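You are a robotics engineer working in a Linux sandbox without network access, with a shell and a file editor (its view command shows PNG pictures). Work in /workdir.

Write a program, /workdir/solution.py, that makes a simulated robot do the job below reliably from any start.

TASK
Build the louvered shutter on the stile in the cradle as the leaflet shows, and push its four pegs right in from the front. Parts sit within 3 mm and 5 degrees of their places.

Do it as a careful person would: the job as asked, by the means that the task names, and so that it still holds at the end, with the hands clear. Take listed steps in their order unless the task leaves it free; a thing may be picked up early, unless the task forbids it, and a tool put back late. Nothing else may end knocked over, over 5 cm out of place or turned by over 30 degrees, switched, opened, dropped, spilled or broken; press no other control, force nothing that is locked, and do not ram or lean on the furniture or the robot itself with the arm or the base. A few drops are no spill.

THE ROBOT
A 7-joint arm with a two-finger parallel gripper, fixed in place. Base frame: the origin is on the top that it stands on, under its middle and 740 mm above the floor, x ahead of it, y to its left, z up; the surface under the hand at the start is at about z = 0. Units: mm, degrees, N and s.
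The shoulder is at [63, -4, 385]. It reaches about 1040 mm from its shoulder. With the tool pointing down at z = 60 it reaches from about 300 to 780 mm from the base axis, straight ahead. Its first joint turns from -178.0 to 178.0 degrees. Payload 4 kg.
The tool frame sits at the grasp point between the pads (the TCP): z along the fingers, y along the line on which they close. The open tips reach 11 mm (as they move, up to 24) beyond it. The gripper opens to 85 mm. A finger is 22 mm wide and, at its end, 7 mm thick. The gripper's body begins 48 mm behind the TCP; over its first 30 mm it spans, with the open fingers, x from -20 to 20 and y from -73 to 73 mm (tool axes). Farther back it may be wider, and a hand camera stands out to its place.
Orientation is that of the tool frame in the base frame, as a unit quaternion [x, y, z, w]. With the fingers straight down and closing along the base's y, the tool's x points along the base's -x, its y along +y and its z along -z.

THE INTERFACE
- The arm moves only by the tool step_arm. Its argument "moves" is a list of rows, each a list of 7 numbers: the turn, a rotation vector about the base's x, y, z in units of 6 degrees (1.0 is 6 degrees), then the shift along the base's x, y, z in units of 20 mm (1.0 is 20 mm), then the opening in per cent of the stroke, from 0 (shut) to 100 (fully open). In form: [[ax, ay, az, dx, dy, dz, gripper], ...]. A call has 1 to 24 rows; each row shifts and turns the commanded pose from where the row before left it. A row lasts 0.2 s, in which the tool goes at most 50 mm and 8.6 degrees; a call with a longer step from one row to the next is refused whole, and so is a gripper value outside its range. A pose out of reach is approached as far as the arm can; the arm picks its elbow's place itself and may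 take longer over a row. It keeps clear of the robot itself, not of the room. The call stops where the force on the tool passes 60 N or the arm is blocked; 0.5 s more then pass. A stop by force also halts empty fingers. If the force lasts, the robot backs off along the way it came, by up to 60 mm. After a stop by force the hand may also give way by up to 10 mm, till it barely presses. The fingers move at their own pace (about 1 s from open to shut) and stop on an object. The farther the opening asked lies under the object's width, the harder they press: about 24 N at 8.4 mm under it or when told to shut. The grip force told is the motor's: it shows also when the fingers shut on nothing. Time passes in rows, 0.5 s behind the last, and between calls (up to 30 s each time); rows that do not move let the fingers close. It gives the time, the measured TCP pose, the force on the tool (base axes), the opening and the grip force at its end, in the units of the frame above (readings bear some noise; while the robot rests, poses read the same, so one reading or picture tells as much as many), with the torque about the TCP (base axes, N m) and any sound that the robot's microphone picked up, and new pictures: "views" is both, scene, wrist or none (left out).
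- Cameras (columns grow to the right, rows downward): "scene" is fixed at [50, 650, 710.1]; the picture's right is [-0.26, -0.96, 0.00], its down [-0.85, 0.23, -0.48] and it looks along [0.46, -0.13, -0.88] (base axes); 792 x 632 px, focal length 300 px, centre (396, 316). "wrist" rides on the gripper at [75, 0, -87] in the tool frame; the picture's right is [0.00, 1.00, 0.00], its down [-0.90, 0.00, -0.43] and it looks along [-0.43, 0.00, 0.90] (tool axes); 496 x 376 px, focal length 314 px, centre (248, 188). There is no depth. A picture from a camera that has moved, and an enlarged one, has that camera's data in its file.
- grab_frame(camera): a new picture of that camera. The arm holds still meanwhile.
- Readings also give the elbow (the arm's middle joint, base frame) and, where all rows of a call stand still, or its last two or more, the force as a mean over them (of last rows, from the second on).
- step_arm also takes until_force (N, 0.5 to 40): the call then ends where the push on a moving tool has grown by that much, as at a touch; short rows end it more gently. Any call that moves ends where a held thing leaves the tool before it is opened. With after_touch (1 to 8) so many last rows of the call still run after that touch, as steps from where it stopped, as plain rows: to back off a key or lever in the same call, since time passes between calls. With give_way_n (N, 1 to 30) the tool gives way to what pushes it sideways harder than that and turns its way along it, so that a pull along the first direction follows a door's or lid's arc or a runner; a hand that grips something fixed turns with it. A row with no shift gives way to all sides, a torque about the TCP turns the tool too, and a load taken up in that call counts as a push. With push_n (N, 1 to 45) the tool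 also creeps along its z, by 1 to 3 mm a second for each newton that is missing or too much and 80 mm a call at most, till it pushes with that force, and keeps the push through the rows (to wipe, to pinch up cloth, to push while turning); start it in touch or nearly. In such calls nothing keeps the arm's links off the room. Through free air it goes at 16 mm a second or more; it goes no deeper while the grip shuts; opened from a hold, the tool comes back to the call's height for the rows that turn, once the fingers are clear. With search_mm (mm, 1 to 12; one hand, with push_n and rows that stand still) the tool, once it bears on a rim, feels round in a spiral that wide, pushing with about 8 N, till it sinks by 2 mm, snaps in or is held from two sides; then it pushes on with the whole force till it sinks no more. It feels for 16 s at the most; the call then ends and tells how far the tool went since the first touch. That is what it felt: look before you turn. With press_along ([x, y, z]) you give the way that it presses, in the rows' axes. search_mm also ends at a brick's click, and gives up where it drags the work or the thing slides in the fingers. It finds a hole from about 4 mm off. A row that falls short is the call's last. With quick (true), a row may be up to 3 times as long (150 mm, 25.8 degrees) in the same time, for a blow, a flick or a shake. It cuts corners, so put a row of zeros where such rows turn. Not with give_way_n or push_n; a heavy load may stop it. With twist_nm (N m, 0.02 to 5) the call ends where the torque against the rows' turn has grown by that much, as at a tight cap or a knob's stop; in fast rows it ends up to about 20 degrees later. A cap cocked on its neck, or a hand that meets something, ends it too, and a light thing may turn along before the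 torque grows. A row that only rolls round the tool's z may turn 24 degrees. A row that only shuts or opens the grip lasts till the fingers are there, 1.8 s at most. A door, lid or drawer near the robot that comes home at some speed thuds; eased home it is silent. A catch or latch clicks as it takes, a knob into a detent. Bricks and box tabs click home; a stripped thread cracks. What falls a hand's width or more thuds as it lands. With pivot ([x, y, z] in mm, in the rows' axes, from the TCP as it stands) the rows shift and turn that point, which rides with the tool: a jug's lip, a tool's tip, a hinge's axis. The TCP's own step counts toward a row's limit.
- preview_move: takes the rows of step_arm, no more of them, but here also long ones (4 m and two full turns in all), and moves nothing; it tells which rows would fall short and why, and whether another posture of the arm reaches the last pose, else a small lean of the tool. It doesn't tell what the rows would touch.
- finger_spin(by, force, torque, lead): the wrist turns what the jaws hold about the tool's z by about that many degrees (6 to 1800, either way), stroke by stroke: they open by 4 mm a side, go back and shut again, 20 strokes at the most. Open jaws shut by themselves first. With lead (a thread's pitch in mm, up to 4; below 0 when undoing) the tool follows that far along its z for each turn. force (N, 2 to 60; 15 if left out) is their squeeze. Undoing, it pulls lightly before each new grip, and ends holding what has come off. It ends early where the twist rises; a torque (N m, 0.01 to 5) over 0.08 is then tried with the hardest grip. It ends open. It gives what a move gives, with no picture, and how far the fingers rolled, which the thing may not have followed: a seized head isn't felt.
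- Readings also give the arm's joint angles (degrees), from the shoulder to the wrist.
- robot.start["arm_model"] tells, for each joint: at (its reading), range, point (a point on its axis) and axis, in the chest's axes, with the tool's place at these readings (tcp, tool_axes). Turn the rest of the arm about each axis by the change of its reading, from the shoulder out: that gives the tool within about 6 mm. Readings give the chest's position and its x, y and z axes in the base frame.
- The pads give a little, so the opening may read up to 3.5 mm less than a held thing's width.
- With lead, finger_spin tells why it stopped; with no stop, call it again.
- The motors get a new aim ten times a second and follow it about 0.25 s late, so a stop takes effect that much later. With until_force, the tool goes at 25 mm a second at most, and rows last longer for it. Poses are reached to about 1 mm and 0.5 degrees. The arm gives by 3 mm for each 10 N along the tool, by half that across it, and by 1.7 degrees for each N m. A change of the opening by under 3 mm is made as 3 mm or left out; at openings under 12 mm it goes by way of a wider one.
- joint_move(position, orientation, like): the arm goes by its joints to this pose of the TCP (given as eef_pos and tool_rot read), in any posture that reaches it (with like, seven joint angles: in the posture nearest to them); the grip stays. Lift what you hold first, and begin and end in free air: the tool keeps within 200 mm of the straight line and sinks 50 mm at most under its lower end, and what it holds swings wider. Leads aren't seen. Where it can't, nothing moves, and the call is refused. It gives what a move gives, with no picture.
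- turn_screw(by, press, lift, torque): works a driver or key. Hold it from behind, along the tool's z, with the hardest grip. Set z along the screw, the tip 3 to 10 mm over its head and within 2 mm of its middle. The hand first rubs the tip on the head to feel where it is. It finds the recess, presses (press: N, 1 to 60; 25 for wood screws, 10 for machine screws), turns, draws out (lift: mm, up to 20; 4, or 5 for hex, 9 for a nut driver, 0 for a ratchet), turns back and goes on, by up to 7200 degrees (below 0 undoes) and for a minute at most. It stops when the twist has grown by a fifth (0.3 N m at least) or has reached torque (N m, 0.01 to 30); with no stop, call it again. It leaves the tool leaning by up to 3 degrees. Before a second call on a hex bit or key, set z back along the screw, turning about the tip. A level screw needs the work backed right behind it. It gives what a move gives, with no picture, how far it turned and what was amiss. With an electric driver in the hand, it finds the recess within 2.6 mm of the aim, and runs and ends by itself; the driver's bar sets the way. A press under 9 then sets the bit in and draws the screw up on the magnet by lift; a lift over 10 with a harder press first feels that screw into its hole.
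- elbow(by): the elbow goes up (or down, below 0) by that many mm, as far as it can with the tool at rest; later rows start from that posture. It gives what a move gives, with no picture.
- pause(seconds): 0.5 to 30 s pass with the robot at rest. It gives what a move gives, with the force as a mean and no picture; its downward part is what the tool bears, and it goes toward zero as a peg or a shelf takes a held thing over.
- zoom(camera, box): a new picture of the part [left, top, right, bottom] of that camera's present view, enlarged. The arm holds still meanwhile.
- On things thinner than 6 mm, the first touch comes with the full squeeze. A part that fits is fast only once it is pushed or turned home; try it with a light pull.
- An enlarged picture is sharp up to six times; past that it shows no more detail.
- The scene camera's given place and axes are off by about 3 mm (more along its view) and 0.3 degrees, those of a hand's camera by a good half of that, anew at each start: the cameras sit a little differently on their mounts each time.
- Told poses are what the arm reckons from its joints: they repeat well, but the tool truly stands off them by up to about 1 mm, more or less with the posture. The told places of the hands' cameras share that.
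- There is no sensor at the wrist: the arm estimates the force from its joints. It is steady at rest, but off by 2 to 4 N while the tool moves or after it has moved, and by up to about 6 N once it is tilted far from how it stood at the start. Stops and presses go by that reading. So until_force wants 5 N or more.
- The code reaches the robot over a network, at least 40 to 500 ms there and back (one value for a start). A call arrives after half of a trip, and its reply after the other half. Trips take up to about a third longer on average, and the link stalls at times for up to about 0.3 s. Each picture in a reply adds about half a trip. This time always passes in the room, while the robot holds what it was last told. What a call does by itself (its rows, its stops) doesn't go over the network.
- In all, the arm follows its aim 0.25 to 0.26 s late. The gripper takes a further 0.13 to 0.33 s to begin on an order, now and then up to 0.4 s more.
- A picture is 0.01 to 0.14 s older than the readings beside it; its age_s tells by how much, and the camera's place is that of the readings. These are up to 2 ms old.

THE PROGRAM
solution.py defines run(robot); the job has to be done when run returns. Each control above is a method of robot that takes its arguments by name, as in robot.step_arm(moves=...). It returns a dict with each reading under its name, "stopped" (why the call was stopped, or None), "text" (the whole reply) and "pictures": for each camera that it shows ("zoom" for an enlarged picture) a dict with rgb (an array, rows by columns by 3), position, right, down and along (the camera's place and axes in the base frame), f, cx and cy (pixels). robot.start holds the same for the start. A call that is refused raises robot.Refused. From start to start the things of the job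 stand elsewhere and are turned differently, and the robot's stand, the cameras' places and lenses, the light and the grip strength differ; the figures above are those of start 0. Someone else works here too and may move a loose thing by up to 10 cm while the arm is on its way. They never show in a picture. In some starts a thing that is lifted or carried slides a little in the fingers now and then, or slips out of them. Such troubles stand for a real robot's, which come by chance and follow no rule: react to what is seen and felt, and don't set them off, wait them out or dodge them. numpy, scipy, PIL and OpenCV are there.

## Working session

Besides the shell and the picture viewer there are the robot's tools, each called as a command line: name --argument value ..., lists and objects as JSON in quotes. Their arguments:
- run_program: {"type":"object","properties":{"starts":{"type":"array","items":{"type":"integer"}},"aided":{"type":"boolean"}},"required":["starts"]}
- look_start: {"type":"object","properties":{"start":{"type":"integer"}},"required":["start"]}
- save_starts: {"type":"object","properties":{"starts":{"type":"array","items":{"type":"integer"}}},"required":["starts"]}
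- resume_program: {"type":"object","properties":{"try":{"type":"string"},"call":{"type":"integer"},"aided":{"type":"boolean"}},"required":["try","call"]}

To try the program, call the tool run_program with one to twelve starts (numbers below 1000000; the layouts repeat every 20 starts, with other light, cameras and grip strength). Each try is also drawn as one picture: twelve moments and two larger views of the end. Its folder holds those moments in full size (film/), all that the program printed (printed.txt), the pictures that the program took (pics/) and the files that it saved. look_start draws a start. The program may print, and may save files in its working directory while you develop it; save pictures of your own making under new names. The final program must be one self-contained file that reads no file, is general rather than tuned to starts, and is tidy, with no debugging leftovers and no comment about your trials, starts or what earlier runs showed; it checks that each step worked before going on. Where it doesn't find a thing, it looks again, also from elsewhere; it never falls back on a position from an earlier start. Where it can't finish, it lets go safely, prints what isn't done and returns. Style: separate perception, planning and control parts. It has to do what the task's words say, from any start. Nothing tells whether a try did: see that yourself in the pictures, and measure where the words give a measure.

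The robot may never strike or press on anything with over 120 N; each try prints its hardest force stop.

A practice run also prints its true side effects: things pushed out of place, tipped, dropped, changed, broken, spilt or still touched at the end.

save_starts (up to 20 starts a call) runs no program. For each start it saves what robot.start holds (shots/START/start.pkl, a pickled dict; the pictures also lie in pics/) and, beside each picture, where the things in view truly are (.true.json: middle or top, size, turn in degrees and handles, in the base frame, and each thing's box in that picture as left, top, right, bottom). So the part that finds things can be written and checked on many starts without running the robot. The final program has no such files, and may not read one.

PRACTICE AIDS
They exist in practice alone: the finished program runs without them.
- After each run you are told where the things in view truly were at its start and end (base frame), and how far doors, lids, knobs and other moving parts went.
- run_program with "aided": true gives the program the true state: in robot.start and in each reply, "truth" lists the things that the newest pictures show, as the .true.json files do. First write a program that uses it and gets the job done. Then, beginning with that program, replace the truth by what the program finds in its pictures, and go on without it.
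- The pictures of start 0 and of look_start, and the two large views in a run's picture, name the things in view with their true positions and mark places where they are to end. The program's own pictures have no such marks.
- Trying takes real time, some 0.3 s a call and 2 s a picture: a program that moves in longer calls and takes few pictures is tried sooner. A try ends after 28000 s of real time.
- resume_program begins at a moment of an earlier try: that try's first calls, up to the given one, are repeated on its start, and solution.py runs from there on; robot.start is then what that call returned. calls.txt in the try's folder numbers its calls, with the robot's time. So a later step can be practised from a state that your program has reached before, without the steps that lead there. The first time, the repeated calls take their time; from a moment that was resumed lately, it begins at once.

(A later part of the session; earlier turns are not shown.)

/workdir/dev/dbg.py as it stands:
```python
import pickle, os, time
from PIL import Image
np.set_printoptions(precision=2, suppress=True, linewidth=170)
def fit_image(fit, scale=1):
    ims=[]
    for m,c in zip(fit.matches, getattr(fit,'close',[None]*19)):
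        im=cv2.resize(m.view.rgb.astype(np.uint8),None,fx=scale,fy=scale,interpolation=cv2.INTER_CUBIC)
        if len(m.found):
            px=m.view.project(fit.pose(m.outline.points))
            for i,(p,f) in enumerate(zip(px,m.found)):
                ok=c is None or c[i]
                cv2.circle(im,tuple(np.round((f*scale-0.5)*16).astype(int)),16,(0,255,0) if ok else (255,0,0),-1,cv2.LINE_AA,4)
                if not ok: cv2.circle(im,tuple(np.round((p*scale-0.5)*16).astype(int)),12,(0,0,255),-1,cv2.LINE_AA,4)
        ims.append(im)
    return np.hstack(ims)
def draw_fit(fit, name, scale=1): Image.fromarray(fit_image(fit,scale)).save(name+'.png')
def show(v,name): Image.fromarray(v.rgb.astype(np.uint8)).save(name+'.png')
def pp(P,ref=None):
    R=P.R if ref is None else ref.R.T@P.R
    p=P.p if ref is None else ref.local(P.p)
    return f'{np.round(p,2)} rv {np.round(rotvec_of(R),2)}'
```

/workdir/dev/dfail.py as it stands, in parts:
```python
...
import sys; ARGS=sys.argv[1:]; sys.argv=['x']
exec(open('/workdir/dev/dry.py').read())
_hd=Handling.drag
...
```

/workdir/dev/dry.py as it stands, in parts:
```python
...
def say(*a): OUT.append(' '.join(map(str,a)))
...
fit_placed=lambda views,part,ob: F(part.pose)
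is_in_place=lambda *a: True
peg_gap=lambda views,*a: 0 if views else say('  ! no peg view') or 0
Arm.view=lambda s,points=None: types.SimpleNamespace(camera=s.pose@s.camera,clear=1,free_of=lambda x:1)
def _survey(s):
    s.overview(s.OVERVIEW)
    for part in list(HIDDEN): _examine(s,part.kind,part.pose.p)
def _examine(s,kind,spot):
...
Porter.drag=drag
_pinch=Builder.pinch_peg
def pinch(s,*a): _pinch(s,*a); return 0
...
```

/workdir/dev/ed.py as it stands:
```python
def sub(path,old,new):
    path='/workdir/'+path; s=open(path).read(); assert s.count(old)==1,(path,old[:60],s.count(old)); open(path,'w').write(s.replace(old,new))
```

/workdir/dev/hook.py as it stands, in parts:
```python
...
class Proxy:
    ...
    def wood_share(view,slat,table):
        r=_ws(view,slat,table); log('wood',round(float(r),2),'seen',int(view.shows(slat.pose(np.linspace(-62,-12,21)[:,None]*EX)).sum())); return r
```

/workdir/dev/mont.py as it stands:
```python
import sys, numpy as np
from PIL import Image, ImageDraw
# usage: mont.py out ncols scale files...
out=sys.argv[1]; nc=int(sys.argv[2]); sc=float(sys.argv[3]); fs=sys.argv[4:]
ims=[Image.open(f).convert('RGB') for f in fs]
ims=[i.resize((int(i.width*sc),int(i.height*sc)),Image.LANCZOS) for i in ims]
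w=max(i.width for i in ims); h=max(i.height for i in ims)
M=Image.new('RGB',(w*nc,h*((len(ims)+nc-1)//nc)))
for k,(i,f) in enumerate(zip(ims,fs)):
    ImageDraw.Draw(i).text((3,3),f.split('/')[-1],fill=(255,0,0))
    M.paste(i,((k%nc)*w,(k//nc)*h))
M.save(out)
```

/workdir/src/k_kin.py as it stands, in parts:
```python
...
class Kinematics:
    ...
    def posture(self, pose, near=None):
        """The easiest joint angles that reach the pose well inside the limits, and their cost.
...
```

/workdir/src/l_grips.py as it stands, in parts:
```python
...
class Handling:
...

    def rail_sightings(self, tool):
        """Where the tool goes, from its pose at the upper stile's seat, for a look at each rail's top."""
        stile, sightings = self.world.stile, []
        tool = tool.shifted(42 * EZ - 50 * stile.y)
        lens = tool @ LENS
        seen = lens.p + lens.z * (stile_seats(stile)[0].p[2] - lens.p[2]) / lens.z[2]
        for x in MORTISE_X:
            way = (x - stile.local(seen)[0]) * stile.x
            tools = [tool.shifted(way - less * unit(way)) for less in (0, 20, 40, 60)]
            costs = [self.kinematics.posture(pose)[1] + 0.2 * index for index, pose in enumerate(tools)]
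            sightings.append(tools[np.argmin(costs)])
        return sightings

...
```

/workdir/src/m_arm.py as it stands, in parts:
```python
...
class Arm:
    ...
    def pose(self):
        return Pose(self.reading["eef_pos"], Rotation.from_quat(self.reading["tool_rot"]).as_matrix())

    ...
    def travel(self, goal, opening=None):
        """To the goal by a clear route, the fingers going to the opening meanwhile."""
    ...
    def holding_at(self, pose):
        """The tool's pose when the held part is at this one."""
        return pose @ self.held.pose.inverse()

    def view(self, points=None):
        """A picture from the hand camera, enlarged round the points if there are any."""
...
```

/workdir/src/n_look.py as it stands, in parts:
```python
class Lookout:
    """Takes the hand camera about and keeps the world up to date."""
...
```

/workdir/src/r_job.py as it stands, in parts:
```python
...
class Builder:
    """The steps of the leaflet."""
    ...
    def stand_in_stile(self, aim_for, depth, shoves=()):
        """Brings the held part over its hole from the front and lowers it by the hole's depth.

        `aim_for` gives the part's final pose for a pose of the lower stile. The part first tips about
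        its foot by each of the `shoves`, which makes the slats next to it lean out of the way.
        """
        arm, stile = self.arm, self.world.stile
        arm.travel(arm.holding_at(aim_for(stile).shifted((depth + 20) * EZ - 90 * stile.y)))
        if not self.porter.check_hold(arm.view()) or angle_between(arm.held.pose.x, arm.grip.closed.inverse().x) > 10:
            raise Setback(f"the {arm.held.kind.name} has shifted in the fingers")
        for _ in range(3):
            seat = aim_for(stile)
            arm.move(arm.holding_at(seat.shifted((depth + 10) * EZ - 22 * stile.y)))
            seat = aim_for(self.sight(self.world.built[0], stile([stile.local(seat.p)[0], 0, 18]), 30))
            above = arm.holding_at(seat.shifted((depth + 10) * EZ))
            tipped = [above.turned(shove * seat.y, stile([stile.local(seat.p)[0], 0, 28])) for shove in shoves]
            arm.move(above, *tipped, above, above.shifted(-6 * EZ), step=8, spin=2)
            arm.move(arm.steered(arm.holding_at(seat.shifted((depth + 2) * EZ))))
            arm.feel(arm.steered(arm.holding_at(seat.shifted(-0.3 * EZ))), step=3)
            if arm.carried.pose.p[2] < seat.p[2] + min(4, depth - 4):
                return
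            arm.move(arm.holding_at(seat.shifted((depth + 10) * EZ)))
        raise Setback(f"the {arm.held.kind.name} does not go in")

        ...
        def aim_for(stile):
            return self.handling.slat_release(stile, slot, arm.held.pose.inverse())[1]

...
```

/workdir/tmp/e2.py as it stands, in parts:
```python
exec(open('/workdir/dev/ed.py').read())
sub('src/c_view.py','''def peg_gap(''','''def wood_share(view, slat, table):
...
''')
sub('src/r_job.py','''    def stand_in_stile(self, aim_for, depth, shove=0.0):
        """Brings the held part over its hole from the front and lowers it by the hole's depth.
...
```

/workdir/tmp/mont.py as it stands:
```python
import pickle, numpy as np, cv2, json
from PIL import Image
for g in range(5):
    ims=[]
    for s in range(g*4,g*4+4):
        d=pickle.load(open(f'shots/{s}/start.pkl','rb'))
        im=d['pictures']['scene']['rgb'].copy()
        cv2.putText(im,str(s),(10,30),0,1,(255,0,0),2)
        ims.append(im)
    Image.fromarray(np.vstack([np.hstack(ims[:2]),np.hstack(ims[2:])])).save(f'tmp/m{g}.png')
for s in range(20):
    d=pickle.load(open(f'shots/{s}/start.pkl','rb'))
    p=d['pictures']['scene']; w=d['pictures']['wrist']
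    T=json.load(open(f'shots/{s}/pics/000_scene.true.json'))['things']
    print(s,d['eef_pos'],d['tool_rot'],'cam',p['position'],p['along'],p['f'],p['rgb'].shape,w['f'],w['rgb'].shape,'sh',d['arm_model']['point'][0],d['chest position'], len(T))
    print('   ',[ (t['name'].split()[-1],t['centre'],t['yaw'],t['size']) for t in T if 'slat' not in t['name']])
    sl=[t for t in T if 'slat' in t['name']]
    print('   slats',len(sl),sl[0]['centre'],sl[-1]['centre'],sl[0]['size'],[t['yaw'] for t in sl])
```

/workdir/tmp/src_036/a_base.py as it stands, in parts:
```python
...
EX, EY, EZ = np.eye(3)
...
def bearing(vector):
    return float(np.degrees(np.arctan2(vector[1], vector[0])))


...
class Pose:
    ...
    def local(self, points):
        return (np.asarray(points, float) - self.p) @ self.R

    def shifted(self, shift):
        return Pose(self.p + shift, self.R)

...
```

```bash
cd /workdir; cut -c1-230 runs/038_start56/log.txt | head -36; ls runs/038_start56/pics | head -12; R=runs/038_start56; python3 dev/mont.py tmp/m.png 3 1.0 $(ls $R/pics/*wrist.png | sed -n '2,3p') $(ls $R/pics/*wrist.png | sed -n '5p;8,10p')
```

```text
[484 985] ===== upper stile
[487 989] wood 1.0 seen 21
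[487 989] wood 1.0 seen 21
[487 989] wood 1.0 seen 21
[487 989] wood 1.0 seen 21
[487 989] wood 1.0 seen 21
[487 989] wood 1.0 seen 21
[487 989] wood 1.0 seen 21
[487 989] wood 0.0 seen 21
[487 989] wood 1.0 seen 21
[487 989] wood 1.0 seen 21
[489 990] wood 0.0 seen 21
[489 990] PRINT upper stile: no slat is to be seen
[504 1026] fit lying slat [ 0.03 -0.02  0.11] rv [-0.02  0.06  0.02] sup 0.86 end 0.92 n 195
[504 1026] stray slat [256. 366.   3.] 3 ('[255.51 365.47   3.57] rv [-5.73 -5.93 86.49]', array([0.06, 1.  , 0.01]), array([-0.13,  0.  ,  0.99]))
[504 1026] survey [('slat', [256.0, 365.0, 4.0])] missing []
[506 1032] wood 1.0 seen 21
[506 1032] wood 1.0 seen 21
[506 1032] wood 1.0 seen 21
[506 1032] wood 1.0 seen 21
[506 1032] wood 1.0 seen 21
[506 1032] wood 1.0 seen 21
[506 1032] wood 1.0 seen 21
[506 1032] wood 1.0 seen 21
[506 1032] wood 1.0 seen 21
[506 1032] turnplan slat 0 None
[506 1032] dragplan slat None
[506 1032] PRINT upper stile: no way to take the slat
[523 1068] fit lying slat [ 0.04 -0.03  0.14] rv [0.08 0.21 0.  ] sup 0.84 end 0.67 n 266
[523 1068] stray slat [256. 365.   3.] 3 ('[255.   365.97   4.85] rv [  8.75  -8.86 -92.99]', array([-0.06, -1.  , -0.  ]), array([-0.19,  0.01,  0.98]))
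[523 1068] survey [('slat', [255.0, 366.0, 5.0])] missing []
[525 1080] wood 1.0 seen 21
[525 1080] wood 1.0 seen 21
[525 1080] wood 1.0 seen 21
[525 1080] wood 1.0 seen 21
[525 1080] wood 1.0 seen 21
537_wrist.json
537_wrist.png
540_wrist.json
540_wrist.png
542_wrist.json
542_wrist.png
544_wrist.json
544_wrist.png
547_wrist.json
547_wrist.png
549_wrist.json
549_wrist.png
```

View /workdir/tmp/m.png

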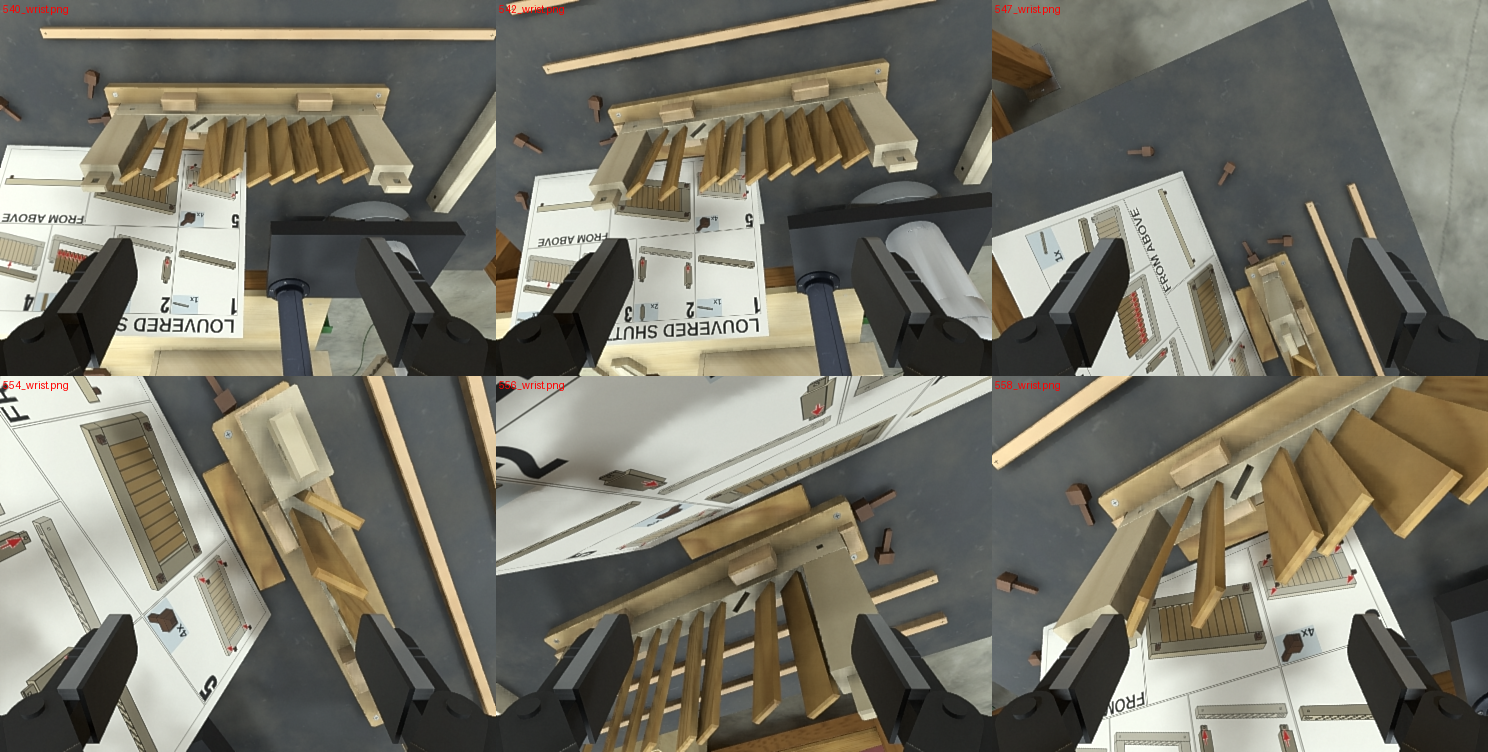

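```bash
cd /workdir; python3 - <<'E'
s=open('dev/dry.py').read()
s=s.replace("is_in_place=lambda *a: True\n","is_in_place=lambda *a: True\ndef wood_share(view,slat,table):\n    e=B.world.stile.local(view.camera.p)-B.world.stile.local(slat.pose.p); a=bearing(e)\n    if not -128<a<-38: say('  ! slat view',round(a))\n    return 1\n")
s=s.replace("_pinch=Builder.pinch_peg","_fs=Lookout.fallen_slats\ndef fs(s):\n    n=R.n; r=_fs(s)\n    if R.n==n: say('  ! no slat view')\n    return r\nLookout.fallen_slats=fs\n_pinch=Builder.pinch_peg")
open('dev/dry.py','w').write(s)
E
tail -3 dev/dry.py; cat dev/dsum.sh; export OMP_NUM_THREADS=1; (python3 dev/dry.py 0 1 $(seq 0 9) > tmp/dry_a.txt 2>&1 &); timeout 560 python3 dev/dry.py 0 1 $(seq 10 19) > tmp/dry_b.txt 2>&1; cat tmp/dry_a.txt tmp/dry_b.txt | grep -v "^ = \|take" | cut -c1-160 | head -70
```

```text
    for l in OUT:
        if l!=last: _print(l)
        last=l
grep -h LAYOUT "$@" | awk '{n++; ok+=($3=="OK")} END{print ok" of "n}'; for f in "$@"; do awk '/^LAYOUT/{p=($3=="FAILED")} p' $f | cut -c1-170 | awk '/^LAYOUT/{if(buf)print buf; print; buf=""; next} /^ = /{buf=$0; next} {buf=buf"\n"$0} END{print buf}' | tail -n 40; done; cat "$@" | grep '^ \* \|^  ! ' | sed 's/^ \* [a-z ]*[0-9]*: //; s/\[.*//' | sort | uniq -c | sort -rn
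LAYOUT 0 OK 33s 469
LAYOUT 1 OK 31s 438
LAYOUT 2 OK 28s 433
LAYOUT 3 OK 29s 464
LAYOUT 4 OK 34s 494
LAYOUT 5 OK 43s 487
LAYOUT 6 OK 35s 472
LAYOUT 7 OK 38s 465
LAYOUT 8 OK 37s 469
LAYOUT 10 OK 30s 466
LAYOUT 11 OK 34s 483
LAYOUT 12 FAILED slat 10 29s 440
  drag True rail [-106.  106.    0.] 1s
 * slat 10: a pose is out of reach
LAYOUT 13 OK 36s 495
LAYOUT 14 OK 34s 474
LAYOUT 15 OK 34s 462
LAYOUT 16 OK 37s 514
  drag True rail [-97.  26.   0.] 1s
 * rail 2: a pose is out of reach
  drag True peg [ -63. -108.   -0.] 1s
LAYOUT 17 OK 35s 450
LAYOUT 18 OK 35s 453
LAYOUT 19 OK 39s 477
```

```bash
cd /workdir; python3 - <<'E'
exec(open('/workdir/dev/ed.py').read())
sub('src/l_grips.py','''    def rail_sightings(self, tool):
''','''    def waiting_place(self, tool):
        """The tool's pose moved out in front of the shutter, as far as a drooping part needs and the arm allows."""
        poses = [tool.shifted(-gap * self.world.stile.y) for gap in (90, 75, 60, 45, 30)]
        return poses[np.argmin([self.kinematics.posture(pose)[1] + 0.6 * index for index, pose in enumerate(poses)])]

    def rail_sightings(self, tool):
''')
sub('src/r_job.py','''        arm.travel(arm.holding_at(aim_for(stile).shifted((depth + 20) * EZ - 90 * stile.y)))
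''','''        arm.travel(self.handling.waiting_place(arm.holding_at(aim_for(stile).shifted((depth + 20) * EZ))))
''')
E
export OMP_NUM_THREADS=1; (python3 dev/dry.py 0.25 31 12 $(seq 0 8) > tmp/dry_a.txt 2>&1 &); timeout 570 python3 dev/dry.py 0.25 31 16 9 10 11 13 14 15 17 18 19 > tmp/dry_b.txt 2>&1; bash dev/dsum.sh tmp/dry_a.txt tmp/dry_b.txt
```

```text
18 of 18


    113 the slat slipped out of the fingers
     42 the peg slipped out of the fingers
     19 the rail slipped out of the fingers
      5   ! unreachable row 
      4 the upper stile slipped out of the fingers
      1 the arm fell short of its goal
      1   ! jump 
```

```bash
cd /workdir; ls; ls src dev runs | head -120; wc -l src/*; cat dev/build.sh
```

```text
dev
pics
runs
shots
solution.py
src
start0
tmp
dev:
build.sh
ck.py
dbg.py
dfail.py
dry.py
dsum.sh
ed.py
env.py
exp1.py
exp2.py
exp3.py
feas.py
gapv.py
hook.py
inject.py
kin0.py
lean.py
lib0.py
mklay.py
mont.py
ortho.py
rect.py
sall.py
sd.py
st.py
sup.py
sv.py
t32.py
t33.py
t34.py
t35.py
t36.py
t37.py
t38.py
t40.py
trips.py
turntest.py
why.py

runs:
002_start1
003_start8
004_start0
005_start8
006_start16
007_start16
008_start7
009_start0
010_start7
011_start1
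011_start12
011_start17
011_start19
011_start3
011_start9
012_start0
012_start1
012_start10
012_start7
013_start7
013_start8
014_start0
014_start1
014_start10
014_start2
014_start3
014_start4
014_start5
014_start6
014_start9
015_start11
015_start12
015_start13
015_start14
015_start15
015_start16
015_start17
015_start18
015_start19
016_start0
016_start1
017_start0
017_start1
017_start2
017_start3
018_start0
019_start0
020_start0
021_start0
022_start2
023_start2
024_start0
024_start1
024_start2
024_start3
025_start0
026_start12
026_start16
026_start4
026_start7
027_start21
027_start24
027_start25
027_start26
027_start27
027_start28
027_start29
027_start37
028_start27
029_start25
030_start30
030_start31
030_start32
030_start33
030_start34
030_start35
030_start36
030_start47
031_start38
   229 src/a_base.py
   208 src/b_parts.py
   453 src/c_view.py
   365 src/k_kin.py
   405 src/l_grips.py
   155 src/m_arm.py
   155 src/n_look.py
   144 src/p_hand.py
   283 src/r_job.py
  2397 total
#!/bin/bash
# usage: build.sh final | build.sh 'python lines'
cd /workdir
if [ "$1" = final ]; then cat src/*.py > solution.py; else (cat src/*.py dev/dbg.py; echo "$PRE"; cat dev/hook.py; echo "$1"; shift; for f in "$@"; do cat $f; done) > solution.py; fi
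python3 -c "exec(compile(open('/workdir/solution.py').read(),'solution.py','exec'))"
```

```bash
cd /workdir; grep -n -i -B2 -A2 "unreachable row\|jump\|fell short" tmp/dry_a.txt tmp/dry_b.txt | cut -c1-260 | head -80; cat dev/dsum.sh
```

```text
tmp/dry_a.txt-34-  take slat p[-64   0  10] z[ 0.9  0.  -0.4] c1.1
tmp/dry_a.txt-35- = peg 1
tmp/dry_a.txt:36:  ! jump [100.  29.  30. 117. 138. -11.  25.] [ 97.  34.  27. 119.  95.  -7.  67.]
tmp/dry_a.txt-37-  drop peg side 0 at [165.  76. -28.] x [-1.   -0.04  0.  ] z1.00 r578
tmp/dry_a.txt-38- * peg 1: the peg slipped out of the fingers
--
tmp/dry_a.txt-117-  drop slat side 0 at [-304. -212.  -23.] x [-0.57  0.82  0.12] z0.99 r529
tmp/dry_a.txt-118- * slat 2: the slat slipped out of the fingers
tmp/dry_a.txt:119:  ! unreachable row [503.   6. 232.] [   9.   68.    8.   47.    3.  113. -120.]
tmp/dry_a.txt-120-  take slat p[-63   0  16] z[ 0.  0. -1.] c0.6
tmp/dry_a.txt-121-  drop slat side 0 at [-174.  -92.  -15.] x [-0.07 -1.    0.  ] z1.00 r416
--
tmp/dry_b.txt-14-  drop rail side 0 at [171. -34.  23.] x [0.6  0.73 0.34] z0.92 r553
tmp/dry_b.txt-15- * rail 2: the rail slipped out of the fingers
tmp/dry_b.txt:16:  ! unreachable row [357. 431. 290.] [ 32.  71. -24.  35. -17. 115. -50.]
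tmp/dry_b.txt-17-  take rail p[-44   0  11] z[ 0.8  0.  -0.6] c0.6
tmp/dry_b.txt-18-  drop rail side 0 at [164. -66.  -3.] x [-0.94 -0.33  0.  ] z1.00 r569
--
tmp/dry_b.txt-57-  drop slat side 0 at [-235. -101.  -20.] x [0.6  0.8  0.06] z1.00 r415
tmp/dry_b.txt-58- * slat 2: the slat slipped out of the fingers
tmp/dry_b.txt:59:  ! unreachable row [473.  17. 171.] [  12.   77.   23.   47.  -13.  114. -158.]
tmp/dry_b.txt-60-  take slat p[-63   0  16] z[ 0.  0. -1.] c1.0
tmp/dry_b.txt-61- = slat 5
--
tmp/dry_b.txt-215- * slat 8: the slat slipped out of the fingers
tmp/dry_b.txt-216-  take slat p[-64   0  10] z[ 0.9  0.  -0.4] c2.1
tmp/dry_b.txt:217:  ! unreachable row [385. -94. 185.] [ -39.   59.   45.  143.  -84.  101. -164.]
tmp/dry_b.txt:218: * slat 8: the arm fell short of its goal
tmp/dry_b.txt-219-  take slat p[-64   0  10] z[ 0.9  0.  -0.4] c3.1
tmp/dry_b.txt-220-  drop slat side 0 at [-302.  -97.  -23.] x [ 0.31 -0.94  0.13] z0.99 r415
tmp/dry_b.txt-221- * slat 8: the slat slipped out of the fingers
tmp/dry_b.txt:222:  ! unreachable row [364. -72. 136.] [ -75.   76.    0.  143.  -97.   63. -137.]
tmp/dry_b.txt-223-  take slat p[-64   0  10] z[ 0.9  0.  -0.4] c2.0
tmp/dry_b.txt-224- = slat 9
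grep -h LAYOUT "$@" | awk '{n++; ok+=($3=="OK")} END{print ok" of "n}'; for f in "$@"; do awk '/^LAYOUT/{p=($3=="FAILED")} p' $f | cut -c1-170 | awk '/^LAYOUT/{if(buf)print buf; print; buf=""; next} /^ = /{buf=$0; next} {buf=buf"\n"$0} END{print buf}' | tail -n 40; done; cat "$@" | grep '^ \* \|^  ! ' | sed 's/^ \* [a-z ]*[0-9]*: //; s/\[.*//' | sort | uniq -c | sort -rn
```

```bash
cd /workdir; cat src/r_job.py
```

```text
# =============================================================================
# The job
# =============================================================================


class Builder:
    """The steps of the leaflet."""

    def __init__(self, robot):
        self.world = World()
        planner = Planner(Kinematics(robot.start), self.world)
        self.arm, self.handling = Arm(robot, planner), Handling(planner)
        self.lookout = Lookout(self.arm)
        self.porter = Porter(self.arm, self.handling, self.lookout)

    def sight(self, part, spot, radius):
        """Sees the held part and a built one round a spot in one picture; returns the built one's pose."""
        arm, held = self.arm, self.arm.carried
        ends = held.kind.solid.corners().reshape(-1, 3)
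        ends[:, 0] = np.maximum(ends[:, 0], -11)
        around = np.array([[1, 0, 0.8], [-1, 0, -0.8]]) @ self.world.stile.R.T
        view = arm.view(np.vstack([held.pose(ends), spot + radius * around]))
        return self.locate(part, view)

    def locate(self, part, view):
        """Finds the held part and a built one in a view; returns the built one's pose."""
        arm = self.arm
        if not self.porter.check_hold(view):
            raise Setback(f"the {arm.held.kind.name} has shifted in the fingers")
        fit = fit_placed([view], part, self.world.solid(part) + arm.carried.solid)
        return fit.pose if fit.support > 0.4 else part.pose

    def stand_in_stile(self, aim_for, depth, shoves=()):
        """Brings the held part over its hole from the front and lowers it by the hole's depth.

        `aim_for` gives the part's final pose for a pose of the lower stile. The part first tips about
        its foot by each of the `shoves`, which makes the slats next to it lean out of the way.
        """
        arm, stile = self.arm, self.world.stile
        arm.travel(self.handling.waiting_place(arm.holding_at(aim_for(stile).shifted((depth + 20) * EZ))))
        if not self.porter.check_hold(arm.view()) or angle_between(arm.held.pose.x, arm.grip.closed.inverse().x) > 10:
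            raise Setback(f"the {arm.held.kind.name} has shifted in the fingers")
        for _ in range(3):
            seat = aim_for(stile)
            arm.move(arm.holding_at(seat.shifted((depth + 10) * EZ - 22 * stile.y)))
            seat = aim_for(self.sight(self.world.built[0], stile([stile.local(seat.p)[0], 0, 18]), 30))
            above = arm.holding_at(seat.shifted((depth + 10) * EZ))
            tipped = [above.turned(shove * seat.y, stile([stile.local(seat.p)[0], 0, 28])) for shove in shoves]
            arm.move(above, *tipped, above, above.shifted(-6 * EZ), step=8, spin=2)
            arm.move(arm.steered(arm.holding_at(seat.shifted((depth + 2) * EZ))))
            arm.feel(arm.steered(arm.holding_at(seat.shifted(-0.3 * EZ))), step=3)
            if arm.carried.pose.p[2] < seat.p[2] + min(4, depth - 4):
                return
            arm.move(arm.holding_at(seat.shifted((depth + 10) * EZ)))
        raise Setback(f"the {arm.held.kind.name} does not go in")

    def let_go(self, seat):
        """Leaves the held part in its seat, backs away, and looks whether it has stayed there."""
        arm = self.arm
        part = Part(arm.release(RELEASE_SLACK).kind, seat)
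        self.world.built.append(part)
        arm.move(arm.aim.shifted(-12 * arm.aim.z), arm.aim.shifted(-45 * arm.aim.z), step=12)
        if part.kind is not PEG and not self.lookout.confirms(part):
            self.world.lose(part)
            raise Setback(f"the {part.kind.name} did not stay in its place")

    def fetch_for(self, kind, grips, seats, stops):
        """Fetches a part in a grip that suits one of the seats, and returns that seat's index."""
        self.porter.fetch(kind, self.handling.usable(grips, seats, stops))
        return np.argmin([self.handling.seat_cost(self.arm.holding_at(seat), kind.width + 6, stops) for seat in seats])

    def set_rail(self, mortise):
        seats = rail_seats(self.world.stile, mortise)
        side = self.fetch_for(RAIL, RAIL_GRIPS, seats, lambda tool: [tool.shifted(40 * EZ)])
        self.stand_in_stile(lambda stile: rail_seats(stile, mortise)[side], 27)
        self.let_go(seats[side])

    def set_slat(self, slot):
        arm, seat = self.arm, slat_seat(self.world.stile, slot)
        self.porter.fetch(SLAT, [self.handling.slat_grip(slot)])

        def aim_for(stile):
            return self.handling.slat_release(stile, slot, arm.held.pose.inverse())[1]

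        depth = SLOT_DEPTH - (aim_for(self.world.stile).p[2] - seat.p[2])
        shoves = [7.0 * side for side in (-1, 1) if self.world.slat_in(slot + side) and arm.grip is not SLAT_GRIPS[0]]
        self.stand_in_stile(aim_for, depth, shoves)
        self.let_go(seat)

    def secure_slats(self):
        """Looks whether all slats still stand, and puts back any that has come out."""
        for _ in range(3):
            for slat in self.lookout.fallen_slats():
                self.world.lose(slat)
            slots = [slot for slot in range(SLAT.count) if not self.world.slat_in(slot)]
            if not slots:
                return
            for slot in slots:
                self.set_slat(slot)
        raise Setback("the slats do not stay in their slots")

    def sight_rails(self, seat):
        """Takes the held upper stile past both rails; returns its seat as the hand camera sees it."""
        arm, stile, shifts = self.arm, self.world.stile, []
        for rail, tool in zip(self.world.built_of(RAIL), self.handling.rail_sightings(arm.holding_at(seat))):
            arm.move(tool, step=45) if shifts else arm.travel(tool)
            shifts.append((self.locate(rail, arm.view()).p - rail.pose.p) * [1, 1, 0])
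        twist = np.degrees((shifts[1] - shifts[0]) @ stile.y / np.ptp(MORTISE_X))
        return seat.shifted(np.mean(shifts, axis=0)).turned(twist * EZ)

    def comb(self, seat, side, beyond):
        """Sweeps the slats' tops from one side to upright and beyond, with the flank of the held upper stile."""
        arm, stile = self.arm, self.world.stile
        away = side * stile.R @ heading(SLOT_ANGLE + 90)
        touch = arm.holding_at(seat.shifted(4.5 * EZ + side * COMB_OFFSET * stile.y + self.handling.comb_slide()))
        beside = touch.shifted(13 * away)
        arm.move(arm.aim.shifted((beside.p[2] + 36 - arm.aim.p[2]) * EZ), beside.shifted(36 * EZ), beside)
        arm.move(arm.steered(touch.shifted(-beyond * away)), step=1.2)
        arm.move(beside, beside.shifted(36 * EZ), step=12)

    def lower_stile(self, seat, height):
        """Lowers the held upper stile from a height toward its seat; returns how far above that it stops."""
        arm = self.arm
        above = arm.holding_at(seat.shifted(height * EZ))
        arm.move(arm.aim.shifted(max(0, above.p[2] - arm.aim.p[2]) * EZ), above.shifted(2 * EZ), step=12)
        arm.move(arm.steered(above))
        arm.feel(arm.steered(arm.holding_at(seat.shifted(-2 * EZ))), step=3)
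        return arm.carried.pose.p[2] - seat.p[2]

    def fit_stile_on(self, seat):
        """Feels along for the tenons, then across for the slats; returns how far the held stile stays above its seat."""
        arm, stile = self.arm, self.world.stile
        for shift in (0, 3, -3, 6, -6, 9, -9):
            left = self.lower_stile(seat.shifted(shift * stile.x), 32)
            if left < 20:
                arm.held.pose = arm.held.pose.shifted(-shift * stile.x @ arm.pose.R)
                break
        for shift in (1.5, -1.5):
            if 4.5 < left < 20:
                left = self.lower_stile(seat.shifted(shift * stile.R @ heading(SLOT_ANGLE + 90)), 16)
        if left > 4.5:
            arm.move(arm.holding_at(seat.shifted(40 * EZ)), step=6)
        return left

    def set_upper_stile(self):
        if self.arm.held is None or self.arm.held.kind is SLAT:
            self.secure_slats()
        seats = stile_seats(self.world.stile)
        seat = seats[self.fetch_for(UPPER_STILE, STILE_GRIPS, seats, self.handling.rail_sightings)]
        for side in (-1, 1):
            seen = self.sight_rails(seat)
            self.comb(seen, side, 7.5)
            self.comb(seen, -side, 0.0)
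            left = self.fit_stile_on(seen)
            if left <= 4.5:
                return self.let_go(seats[0])
            if left > 20:
                break
        raise Setback("the upper stile does not go on")

    def slide_peg_in(self, stile, mortise):
        """Slides the held peg into a hole of a stile, as far as it goes with a light push.

        The shutter's top sways back under that push, which lifts the upper holes a little.
        """
        arm, seat = self.arm, peg_seat(stile, mortise)
        rise, least = (1.5, -9.0) if stile.kind is UPPER_STILE else (0.0, -6.0)
        for attempt, offset in enumerate(([0, 0, 0], [0, 0, 0.8], [0, 0.8, 0], [0, -0.8, 0], [0, 0, -0.8])):
            standoff = arm.holding_at(seat.shifted(-52 * seat.x))
            arm.move(standoff) if attempt else arm.travel(standoff)
            seen = self.sight(stile, seat(PEG.half[0] * EX), 25)
            seat = peg_seat(Part(stile.kind, seen), mortise)
            aim = seat @ Pose(offset)
            arm.move(arm.holding_at(aim.shifted(-35 * seat.x)), step=8)
            home = arm.steered(arm.holding_at(aim))
            short = self.handling.peg_release(seat, arm.held.pose.inverse())
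            arm.move(home.shifted(-31 * seat.x + 0.3 * rise * EZ))
            arm.feel(home.shifted(-17 * seat.x + rise * EZ), step=2.5, force=14)
            arm.feel(home.shifted(-short * seat.x + 0.5 * rise * EZ), step=2.5, force=14)
            if seat.local(arm.carried.pose.p)[0] > min(least, -short - 2):
                return seat
            arm.move(home.shifted(-35 * seat.x), step=8)
        raise Setback("the peg does not go in")

    def poke_peg(self, seat):
        """Pushes a lower peg with the shut fingertips; returns how far it still stands out."""
        arm = self.arm
        touch = self.handling.poke(seat)
        arm.travel(touch.shifted(-20 * seat.x), 0)
        arm.move(arm.aim)
        stands_out = arm.feel(arm.steered(touch.shifted(8 * seat.x)), step=3, force=14) - 8
        arm.move(touch.shifted(-20 * seat.x))
        return stands_out

    def pinch_peg(self, stile, mortise):
        """Pinches an upper peg and its stile together; returns how far the peg still stands out."""
        arm = self.arm
        tool = self.handling.pinch(stile, mortise)
        arm.travel(tool.shifted(45 * EZ), arm.STROKE)
        if arm.feel(tool) > 3:
            raise Setback("something is in the way of the fingers at the peg")
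        width = arm.set_opening(0)
        arm.set_opening(arm.STROKE)
        arm.move(tool.shifted(45 * EZ))
        return width - UPPER_STILE.width - PEG_HEAD

    def set_peg(self, kind, mortise):
        """Puts a peg in a hole of the lower or the upper stile, unless there is one, and pushes it right in."""
        world, stile = self.world, self.world.built_of(kind)[0]
        if world.peg_in(stile, mortise) is None:
            seat = peg_seat(stile, mortise)
            self.fetch_for(PEG, PEG_GRIPS, [seat.shifted(-9 * seat.x)], lambda tool: [tool.shifted(-44 * seat.x)])
            self.let_go(self.slide_peg_in(stile, mortise))
        peg = world.peg_in(stile, mortise)
        for _ in range(3):
            stands_out = self.pinch_peg(stile, mortise) if kind is UPPER_STILE else self.poke_peg(peg.pose)
            if stands_out < -5:
                world.lose(peg)
                raise Setback("the peg is not in its hole")
            if stands_out < 1.8:
                return
        raise Setback(f"the peg stands out by {stands_out:.0f} mm")

    def secure_pegs(self):
        """Looks at all pegs, since work on one can shake another loose, and pushes in any that stands out."""
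        for _ in range(3):
            holes = [(kind, mortise) for kind, mortise in PEG_HOLES
                     if self.lookout.measure_peg(self.world.built_of(kind)[0], mortise) > 2.0]
            if not holes:
                return
            for hole in holes:
                self.set_peg(*hole)
        raise Setback("a peg still seems to stand out")

    def steps(self):
        """The job as a list of named steps."""
        return ([("finding the parts", self.lookout.first_survey)]
                + [(f"rail {i + 1}", functools.partial(self.set_rail, i)) for i in range(2)]
                + [(f"slat {i + 1}", functools.partial(self.set_slat, i)) for i in range(10)]
                + [("upper stile", self.set_upper_stile)]
                + [(f"peg {i + 1}", functools.partial(self.set_peg, *hole)) for i, hole in enumerate(PEG_HOLES)]
                + [("checking the pegs", self.secure_pegs)])

    def recover(self):
        """Gets the hand clear and looks at the table anew."""
        arm = self.arm
        if arm.aim.p[2] < 270:
            arm.move(arm.aim.shifted(50 * EZ))
        else:
            arm.unwind()
        if arm.held is None or self.lookout.missing():
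            self.lookout.survey()

    def attempt(self, name, step):
        for attempt in range(10):
            try:
                if attempt and self.world.built:
                    self.recover()
                step()
                return True
            except Setback as setback:
                print(f"{name}: {setback}")
        return False

    def withdraw(self):
        """Lays down whatever the hand still holds, and takes the hand well clear."""
        arm = self.arm
        try:
            if arm.held is not None:
                self.porter.put_aside()
        except Setback as setback:
            print(f"letting go: {setback}")
        if not (self.world.built and self.lookout.overview([(0, -100)])):
            arm.move(arm.aim.shifted(60 * EZ))


def run(robot):
    builder = Builder(robot)
    steps = builder.steps()
    while steps and builder.attempt(*steps[0]):
        steps.pop(0)
    builder.withdraw()
    print("Not done: " + ", ".join(name for name, _ in steps) if steps else "The shutter is built and pegged.")
```

```bash
cd /workdir; cat src/p_hand.py src/m_arm.py
```

```text
class Porter:
    """Picks parts up and lays them down."""

    def __init__(self, arm, handling, lookout):
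        self.arm, self.handling, self.lookout, self.world = arm, handling, lookout, handling.world

    def fetch(self, kind, grips):
        """Gets a part of this kind into one of the grips, by way of a better place if need be."""
        laid = self.put_down(grips) if self.arm.held else None
        for _ in range(10):
            groups = [[laid]] if laid else self.handling.next_parts(kind)
            if not groups:
                raise Setback(f"no {kind.name} is to be seen")
            pick, rest = self.handling.way_to_take(groups, grips, np.inf if laid else 4.0)
            if pick is None:
                laid = None
                self.rearrange([parts[0] for parts in groups])
            elif self.take(pick):
                if rest is None:
                    return
                laid = self.lay(rest)
        raise Setback(f"the {kind.name} lies badly")

    def put_down(self, grips):
        """Lays the held part down, if possible where one of the grips can take it, and returns it as it lies."""
        part, grip = self.arm.carried, copy.copy(self.arm.grip)
        grip.pose = self.arm.held.pose.inverse()
        plan = self.handling.best_rest(part, [Pick(part, part.pose, grip, 0.0)], grips)
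        return self.lay(plan[1]) if plan else self.put_aside()

    def put_aside(self):
        """Lays the held part on the nearest free place, or lets it go from as low as the hand gets."""
        arm, obstacles = self.arm, self.world.solid()
        rests = self.handling.table_rests(arm.carried)
        for rest in (rest.shifted(lift * EZ) for lift in (0, 15, 30, 45) for rest in rests):
            if np.isfinite(self.handling.planner.cost(arm.holding_at(rest), arm.width + 8, obstacles, 2.0)):
                return self.lay(rest)
        raise Setback(f"no place to lay the {arm.held.kind.name} down")

    def rearrange(self, parts):
        """Turns over or drags one of these parts, which can't be taken as they lie, and finds it again."""
        for part in parts:
            if self.turn_over(part) or self.drag(part):
                self.world.lose(part)
                if self.lookout.examine(part.kind, part.pose.p):
                    return
                raise Setback(f"the {part.kind.name} is not where it was left")
        self.world.lose(parts[0])
        raise Setback(f"no way to take the {parts[0].kind.name}")

    def turn_over(self, part):
        """Stands a part on its edge and whisks the fingers from under it. False if there is no way to."""
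        arm, plan = self.arm, self.handling.turn_over(part)
        if plan is None:
            return False
        pick, tilted, away = plan
        if self.take(pick):
            self.lower(tilted.shifted(-3 * EZ))
            part.pose = arm.release(RELEASE_SLACK).pose
            arm.move(arm.aim.shifted(0.15 * away), step=3)
            arm.move(arm.aim.shifted(0.85 * away), step=45)
            arm.move(arm.aim.shifted(50 * EZ))
        return True

    def drag(self, part):
        """Draws a part over the table with the shut fingertips. False if there is no way to."""
        arm, plan = self.arm, self.handling.drag(part)
        if plan is None:
            return False
        touch, shift = plan
        self.handling.failures.append(touch)
        arm.travel(touch.shifted(50 * EZ), 0)
        arm.move(touch.shifted(14 * EZ))
        arm.feel(touch.shifted(-min(10, part.pose.p[2]) * EZ))
        pressed = arm.aim.shifted(-2.5 * EZ)
        arm.move(pressed)
        arm.move(pressed.shifted(shift), step=3, until_force=20)
        part.pose = part.pose.shifted((arm.aim.p - pressed.p) * [1, 1, 0])
        arm.move(arm.aim.shifted(55 * EZ))
        return True

    def take(self, pick):
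        """Looks at the part from just above, grips it and lifts it. False if it lies too differently for that."""
        arm, part, grip = self.arm, pick.part, pick.grip
        obstacles = self.world.solid(part)
        self.handling.failures.append(pick.tool)
        views = self.lookout.view_ends(part) if part.kind is UPPER_STILE else []
        reaches = (20.0, 10.0, 5.0, 3.0) if views else (6.0, 3.0, 1.5, 0.7)
        arm.travel(pick.hover, grip.opening)
        fit = fit_lying(views + [arm.view()], part.kind, pick.stance, obstacles, reaches)
        if fit.support < 0.55 or fit.end_support < 0.25:
            self.world.lose(part)
            raise Setback(f"the {part.kind.name} is not where it was")
        part.pose = fit.pose
        pick = self.handling.pick(part, fit.pose, grip, obstacles)
        if not np.isfinite(pick.cost):
            return False
        if np.linalg.norm(pick.hover.p - arm.aim.p) > 3:
            arm.move(pick.hover)
        self.world.lose(part)
        if arm.feel(pick.tool) > 3:
            raise Setback(f"something is in the way of the fingers at the {part.kind.name}")
        if not grip.width - 5 < arm.set_opening(0) < grip.width + 4:
            arm.set_opening(grip.opening)
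            raise Setback(f"the fingers missed the {part.kind.name}")
        arm.held = Part(part.kind, grip.closed.inverse().shifted(arm.pose.local(pick.tool.p) * [1, 0, 1]))
        arm.grip, arm.held_width = grip, arm.width
        self.handling.failures.pop()
        arm.move(*self.handling.way_out(pick, arm.held), step=15)
        return True

    def check_hold(self, view):
        """Finds how the part sits in the fingers now. False if the picture doesn't tell."""
        arm = self.arm
        fit = fit_held([view], arm.held, arm.pose, self.world.solid())
        if fit.support > 0.45:
            arm.held.pose = arm.pose.inverse() @ fit.pose
        return fit.support > 0.45

    def lower(self, rest):
        """Brings the held part down to a pose; returns the height that it was lowered by."""
        arm, stage = self.arm, self.world.stage
        height = max(35.0, 55.0 - rest(arm.held.kind.skin)[:, 2].min())
        arm.travel(arm.holding_at(rest.shifted(height * EZ)))
        view = arm.view()
        self.check_hold(view)
        if stage and stage.solid.distance(rest.p[None])[0] < 5:
            if fit_placed([view], stage, self.world.solid(stage) + arm.carried.solid).support < 0.4:
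                self.world.lose(stage)
                raise Setback("the upper stile is not where it was")
        arm.move(arm.holding_at(rest.shifted(height * EZ)))
        arm.feel(arm.holding_at(rest.shifted(0.3 * EZ)))
        return height

    def lay(self, rest):
        """Lays the held part down, and returns it as it lies."""
        arm, height = self.arm, self.lower(rest)
        part = arm.release(8)
        part.pose = settled(part.kind, part.pose, self.world.solid())
        self.world.loose.append(part)
        back = arm.aim.shifted(-22 * arm.aim.z)
        arm.move(back, back.shifted((height - 10) * EZ))
        return part

# =============================================================================
# Control
# =============================================================================


class Arm:
    """The robot, with a record of the pose and the opening last asked of it and of what it holds."""

    STROKE = 85.0

    def __init__(self, robot, planner):
        self.robot, self.planner = robot, planner
        self.reading = robot.start
        self.aim = self.pose
        self.opening = self.STROKE
        self.mount = Pose()
        self.held, self.grip, self.held_width = None, None, 0.0
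        self.first_view = View(robot.start["pictures"]["wrist"])
        self.camera = self.pose.inverse() @ self.first_view.told

    @property
    def pose(self):
        return Pose(self.reading["eef_pos"], Rotation.from_quat(self.reading["tool_rot"]).as_matrix())

    @property
    def joints(self):
        return np.array(self.reading["joint angles"], float)

    @property
    def force(self):
        return np.array(self.reading["ft_force"], float)

    @property
    def width(self):
        return self.reading["width"]

    def _row(self, start, end):
        row = [*rotvec_of(end.R @ start.R.T) / 6, *(end.p - start.p) / 20, 100 * self.opening / self.STROKE]
        return [float(value) for value in row]

    def _aim_after(self, stop, poses):
        """Where the robot's commanded pose is after a call through these poses."""
        if not stop:
            return poses[-1]
        row = re.search(r"row (\d+).*row's line", stop)
        if row is None:
            return self.pose
        start, end = poses[int(row[1]) - 1], poses[int(row[1])]
        line = end.p - start.p
        return start.toward(end, (self.pose.p - start.p) @ line / max(line @ line, 1e-6))

    def _note(self, reading, poses):
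        """Takes in the reply to a move through the poses. False if the robot stopped on the way."""
        self.reading = reading
        self.aim = self._aim_after(reading["stopped"], poses)
        if self.held is not None and (self.width < self.held_width - 6 or "left the tool" in (reading["stopped"] or "")):
            part, self.held = self.carried, None
            self.planner.world.lose(part)
            raise Setback(f"the {part.kind.name} slipped out of the fingers")
        return not reading["stopped"]

    def follow(self, poses, **options):
        """One row to each pose in turn. False if the robot stopped on the way."""
        for first in range(0, len(poses), 24):
            batch = [self.aim, *poses[first:first + 24]]
            rows = [self._row(*pair) for pair in zip(batch, batch[1:])]
            if not self._note(self.robot.step_arm(moves=rows, **options), batch):
                return False
        return True

    def move(self, *poses, step=30.0, spin=7.5, **options):
        """Along straight lines through the poses. False if the robot stopped on the way."""
        stops = [self.aim, *poses]
        return self.follow([pose for pair in zip(stops, stops[1:]) for pose in straight(*pair, step, spin)], **options)

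    def steered(self, goal):
        """The pose to ask for in order to reach the goal, given how the arm now lags behind its aim."""
        pose = self.pose
        return Pose(goal.p + self.aim.p - pose.p, self.aim.R @ pose.R.T @ goal.R)

    def _change_posture(self, pose, joints):
        """By the joints to a pose. False if the robot stopped on the way, None if it refused to go."""
        try:
            reading = self.robot.joint_move(position=pose.p.tolist(), like=joints.tolist(),
                                            orientation=Rotation.from_matrix(pose.R).as_quat().tolist())
        except self.robot.Refused:
            return None
        return self._note(reading, [self.aim, pose])

    def _swing(self, pose, joints):
        """Along the way of an even turn of all joints to a pose. False if the robot stopped on the way."""
        arrived = self._change_posture(pose, joints)
        if arrived is None:
            return self.move(*(step for step, _ in self.planner.kinematics.sweep(self.joints, joints)[:-1]), pose)
        return arrived

    def unwind(self):
        """Takes the arm to its easiest posture for the present pose, if its shoulder has got far from that."""
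        joints = self.planner.kinematics.posture(self.aim)[0]
        if joints is not None and np.abs(joints - self.joints)[:3].max() > 80:
            self._change_posture(self.aim, joints)

    def travel(self, goal, opening=None):
        """To the goal by a clear route, the fingers going to the opening meanwhile."""
        start, regrip = self.aim, opening is not None and abs(opening - self.opening) > 1
        gap = max(self.width, opening) if regrip else self.width
        (top, _), *stations = Trip(self.planner, start, self.joints, goal, gap, self.held).stations()
        self.opening = opening if regrip else self.opening
        arrived = (top is start or self.move(top, step=45)) and all(self._swing(*station) for station in stations)
        if arrived and (self.aim is not goal or (regrip and top is start)):
            arrived = self.move(goal, step=45)
        if arrived and np.linalg.norm(self.pose.p - goal.p) > 3:
            arrived = self.move(goal)
        if not arrived or np.linalg.norm(self.pose.p - goal.p) > 5:
            raise Setback("the arm fell short of its goal")

    def feel(self, goal, step=5.0, force=10.0):
        """Slowly in a straight line until something is in the way. Returns how far the tool fell short."""
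        way, end = unit(goal.p - self.aim.p), goal.p + self.pose.p - self.aim.p
        for _ in range(4):
            start = self.pose
            if self.move(goal, step=step, until_force=force) or (self.pose.p - start.p) @ way < 0.7:
                break
        return (end - self.pose.p) @ way

    def set_opening(self, opening):
        self.opening = opening
        self.follow([self.aim])
        return self.width

    def release(self, slack):
        """Opens the fingers a little, and returns the part that they held, at its present pose."""
        part, self.held = self.carried, None
        self.set_opening(max(self.held_width, self.grip.width) + slack)
        return part

    @property
    def carried(self):
        """The held part in the base frame."""
        return Part(self.held.kind, self.pose @ self.held.pose)

    def holding_at(self, pose):
        """The tool's pose when the held part is at this one."""
        return pose @ self.held.pose.inverse()

    def view(self, points=None):
        """A picture from the hand camera, enlarged round the points if there are any."""
        if points is None:
            picture = self.robot.grab_frame(camera="wrist")["pictures"]["wrist"]
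        else:
            box = self.first_view.box_round(points, self.pose @ self.camera @ self.mount)
            picture = self.robot.zoom(camera="wrist", box=box)["pictures"]["zoom"]
        return View(picture, self.mount, hand_solid(self.width).at(self.pose))
```

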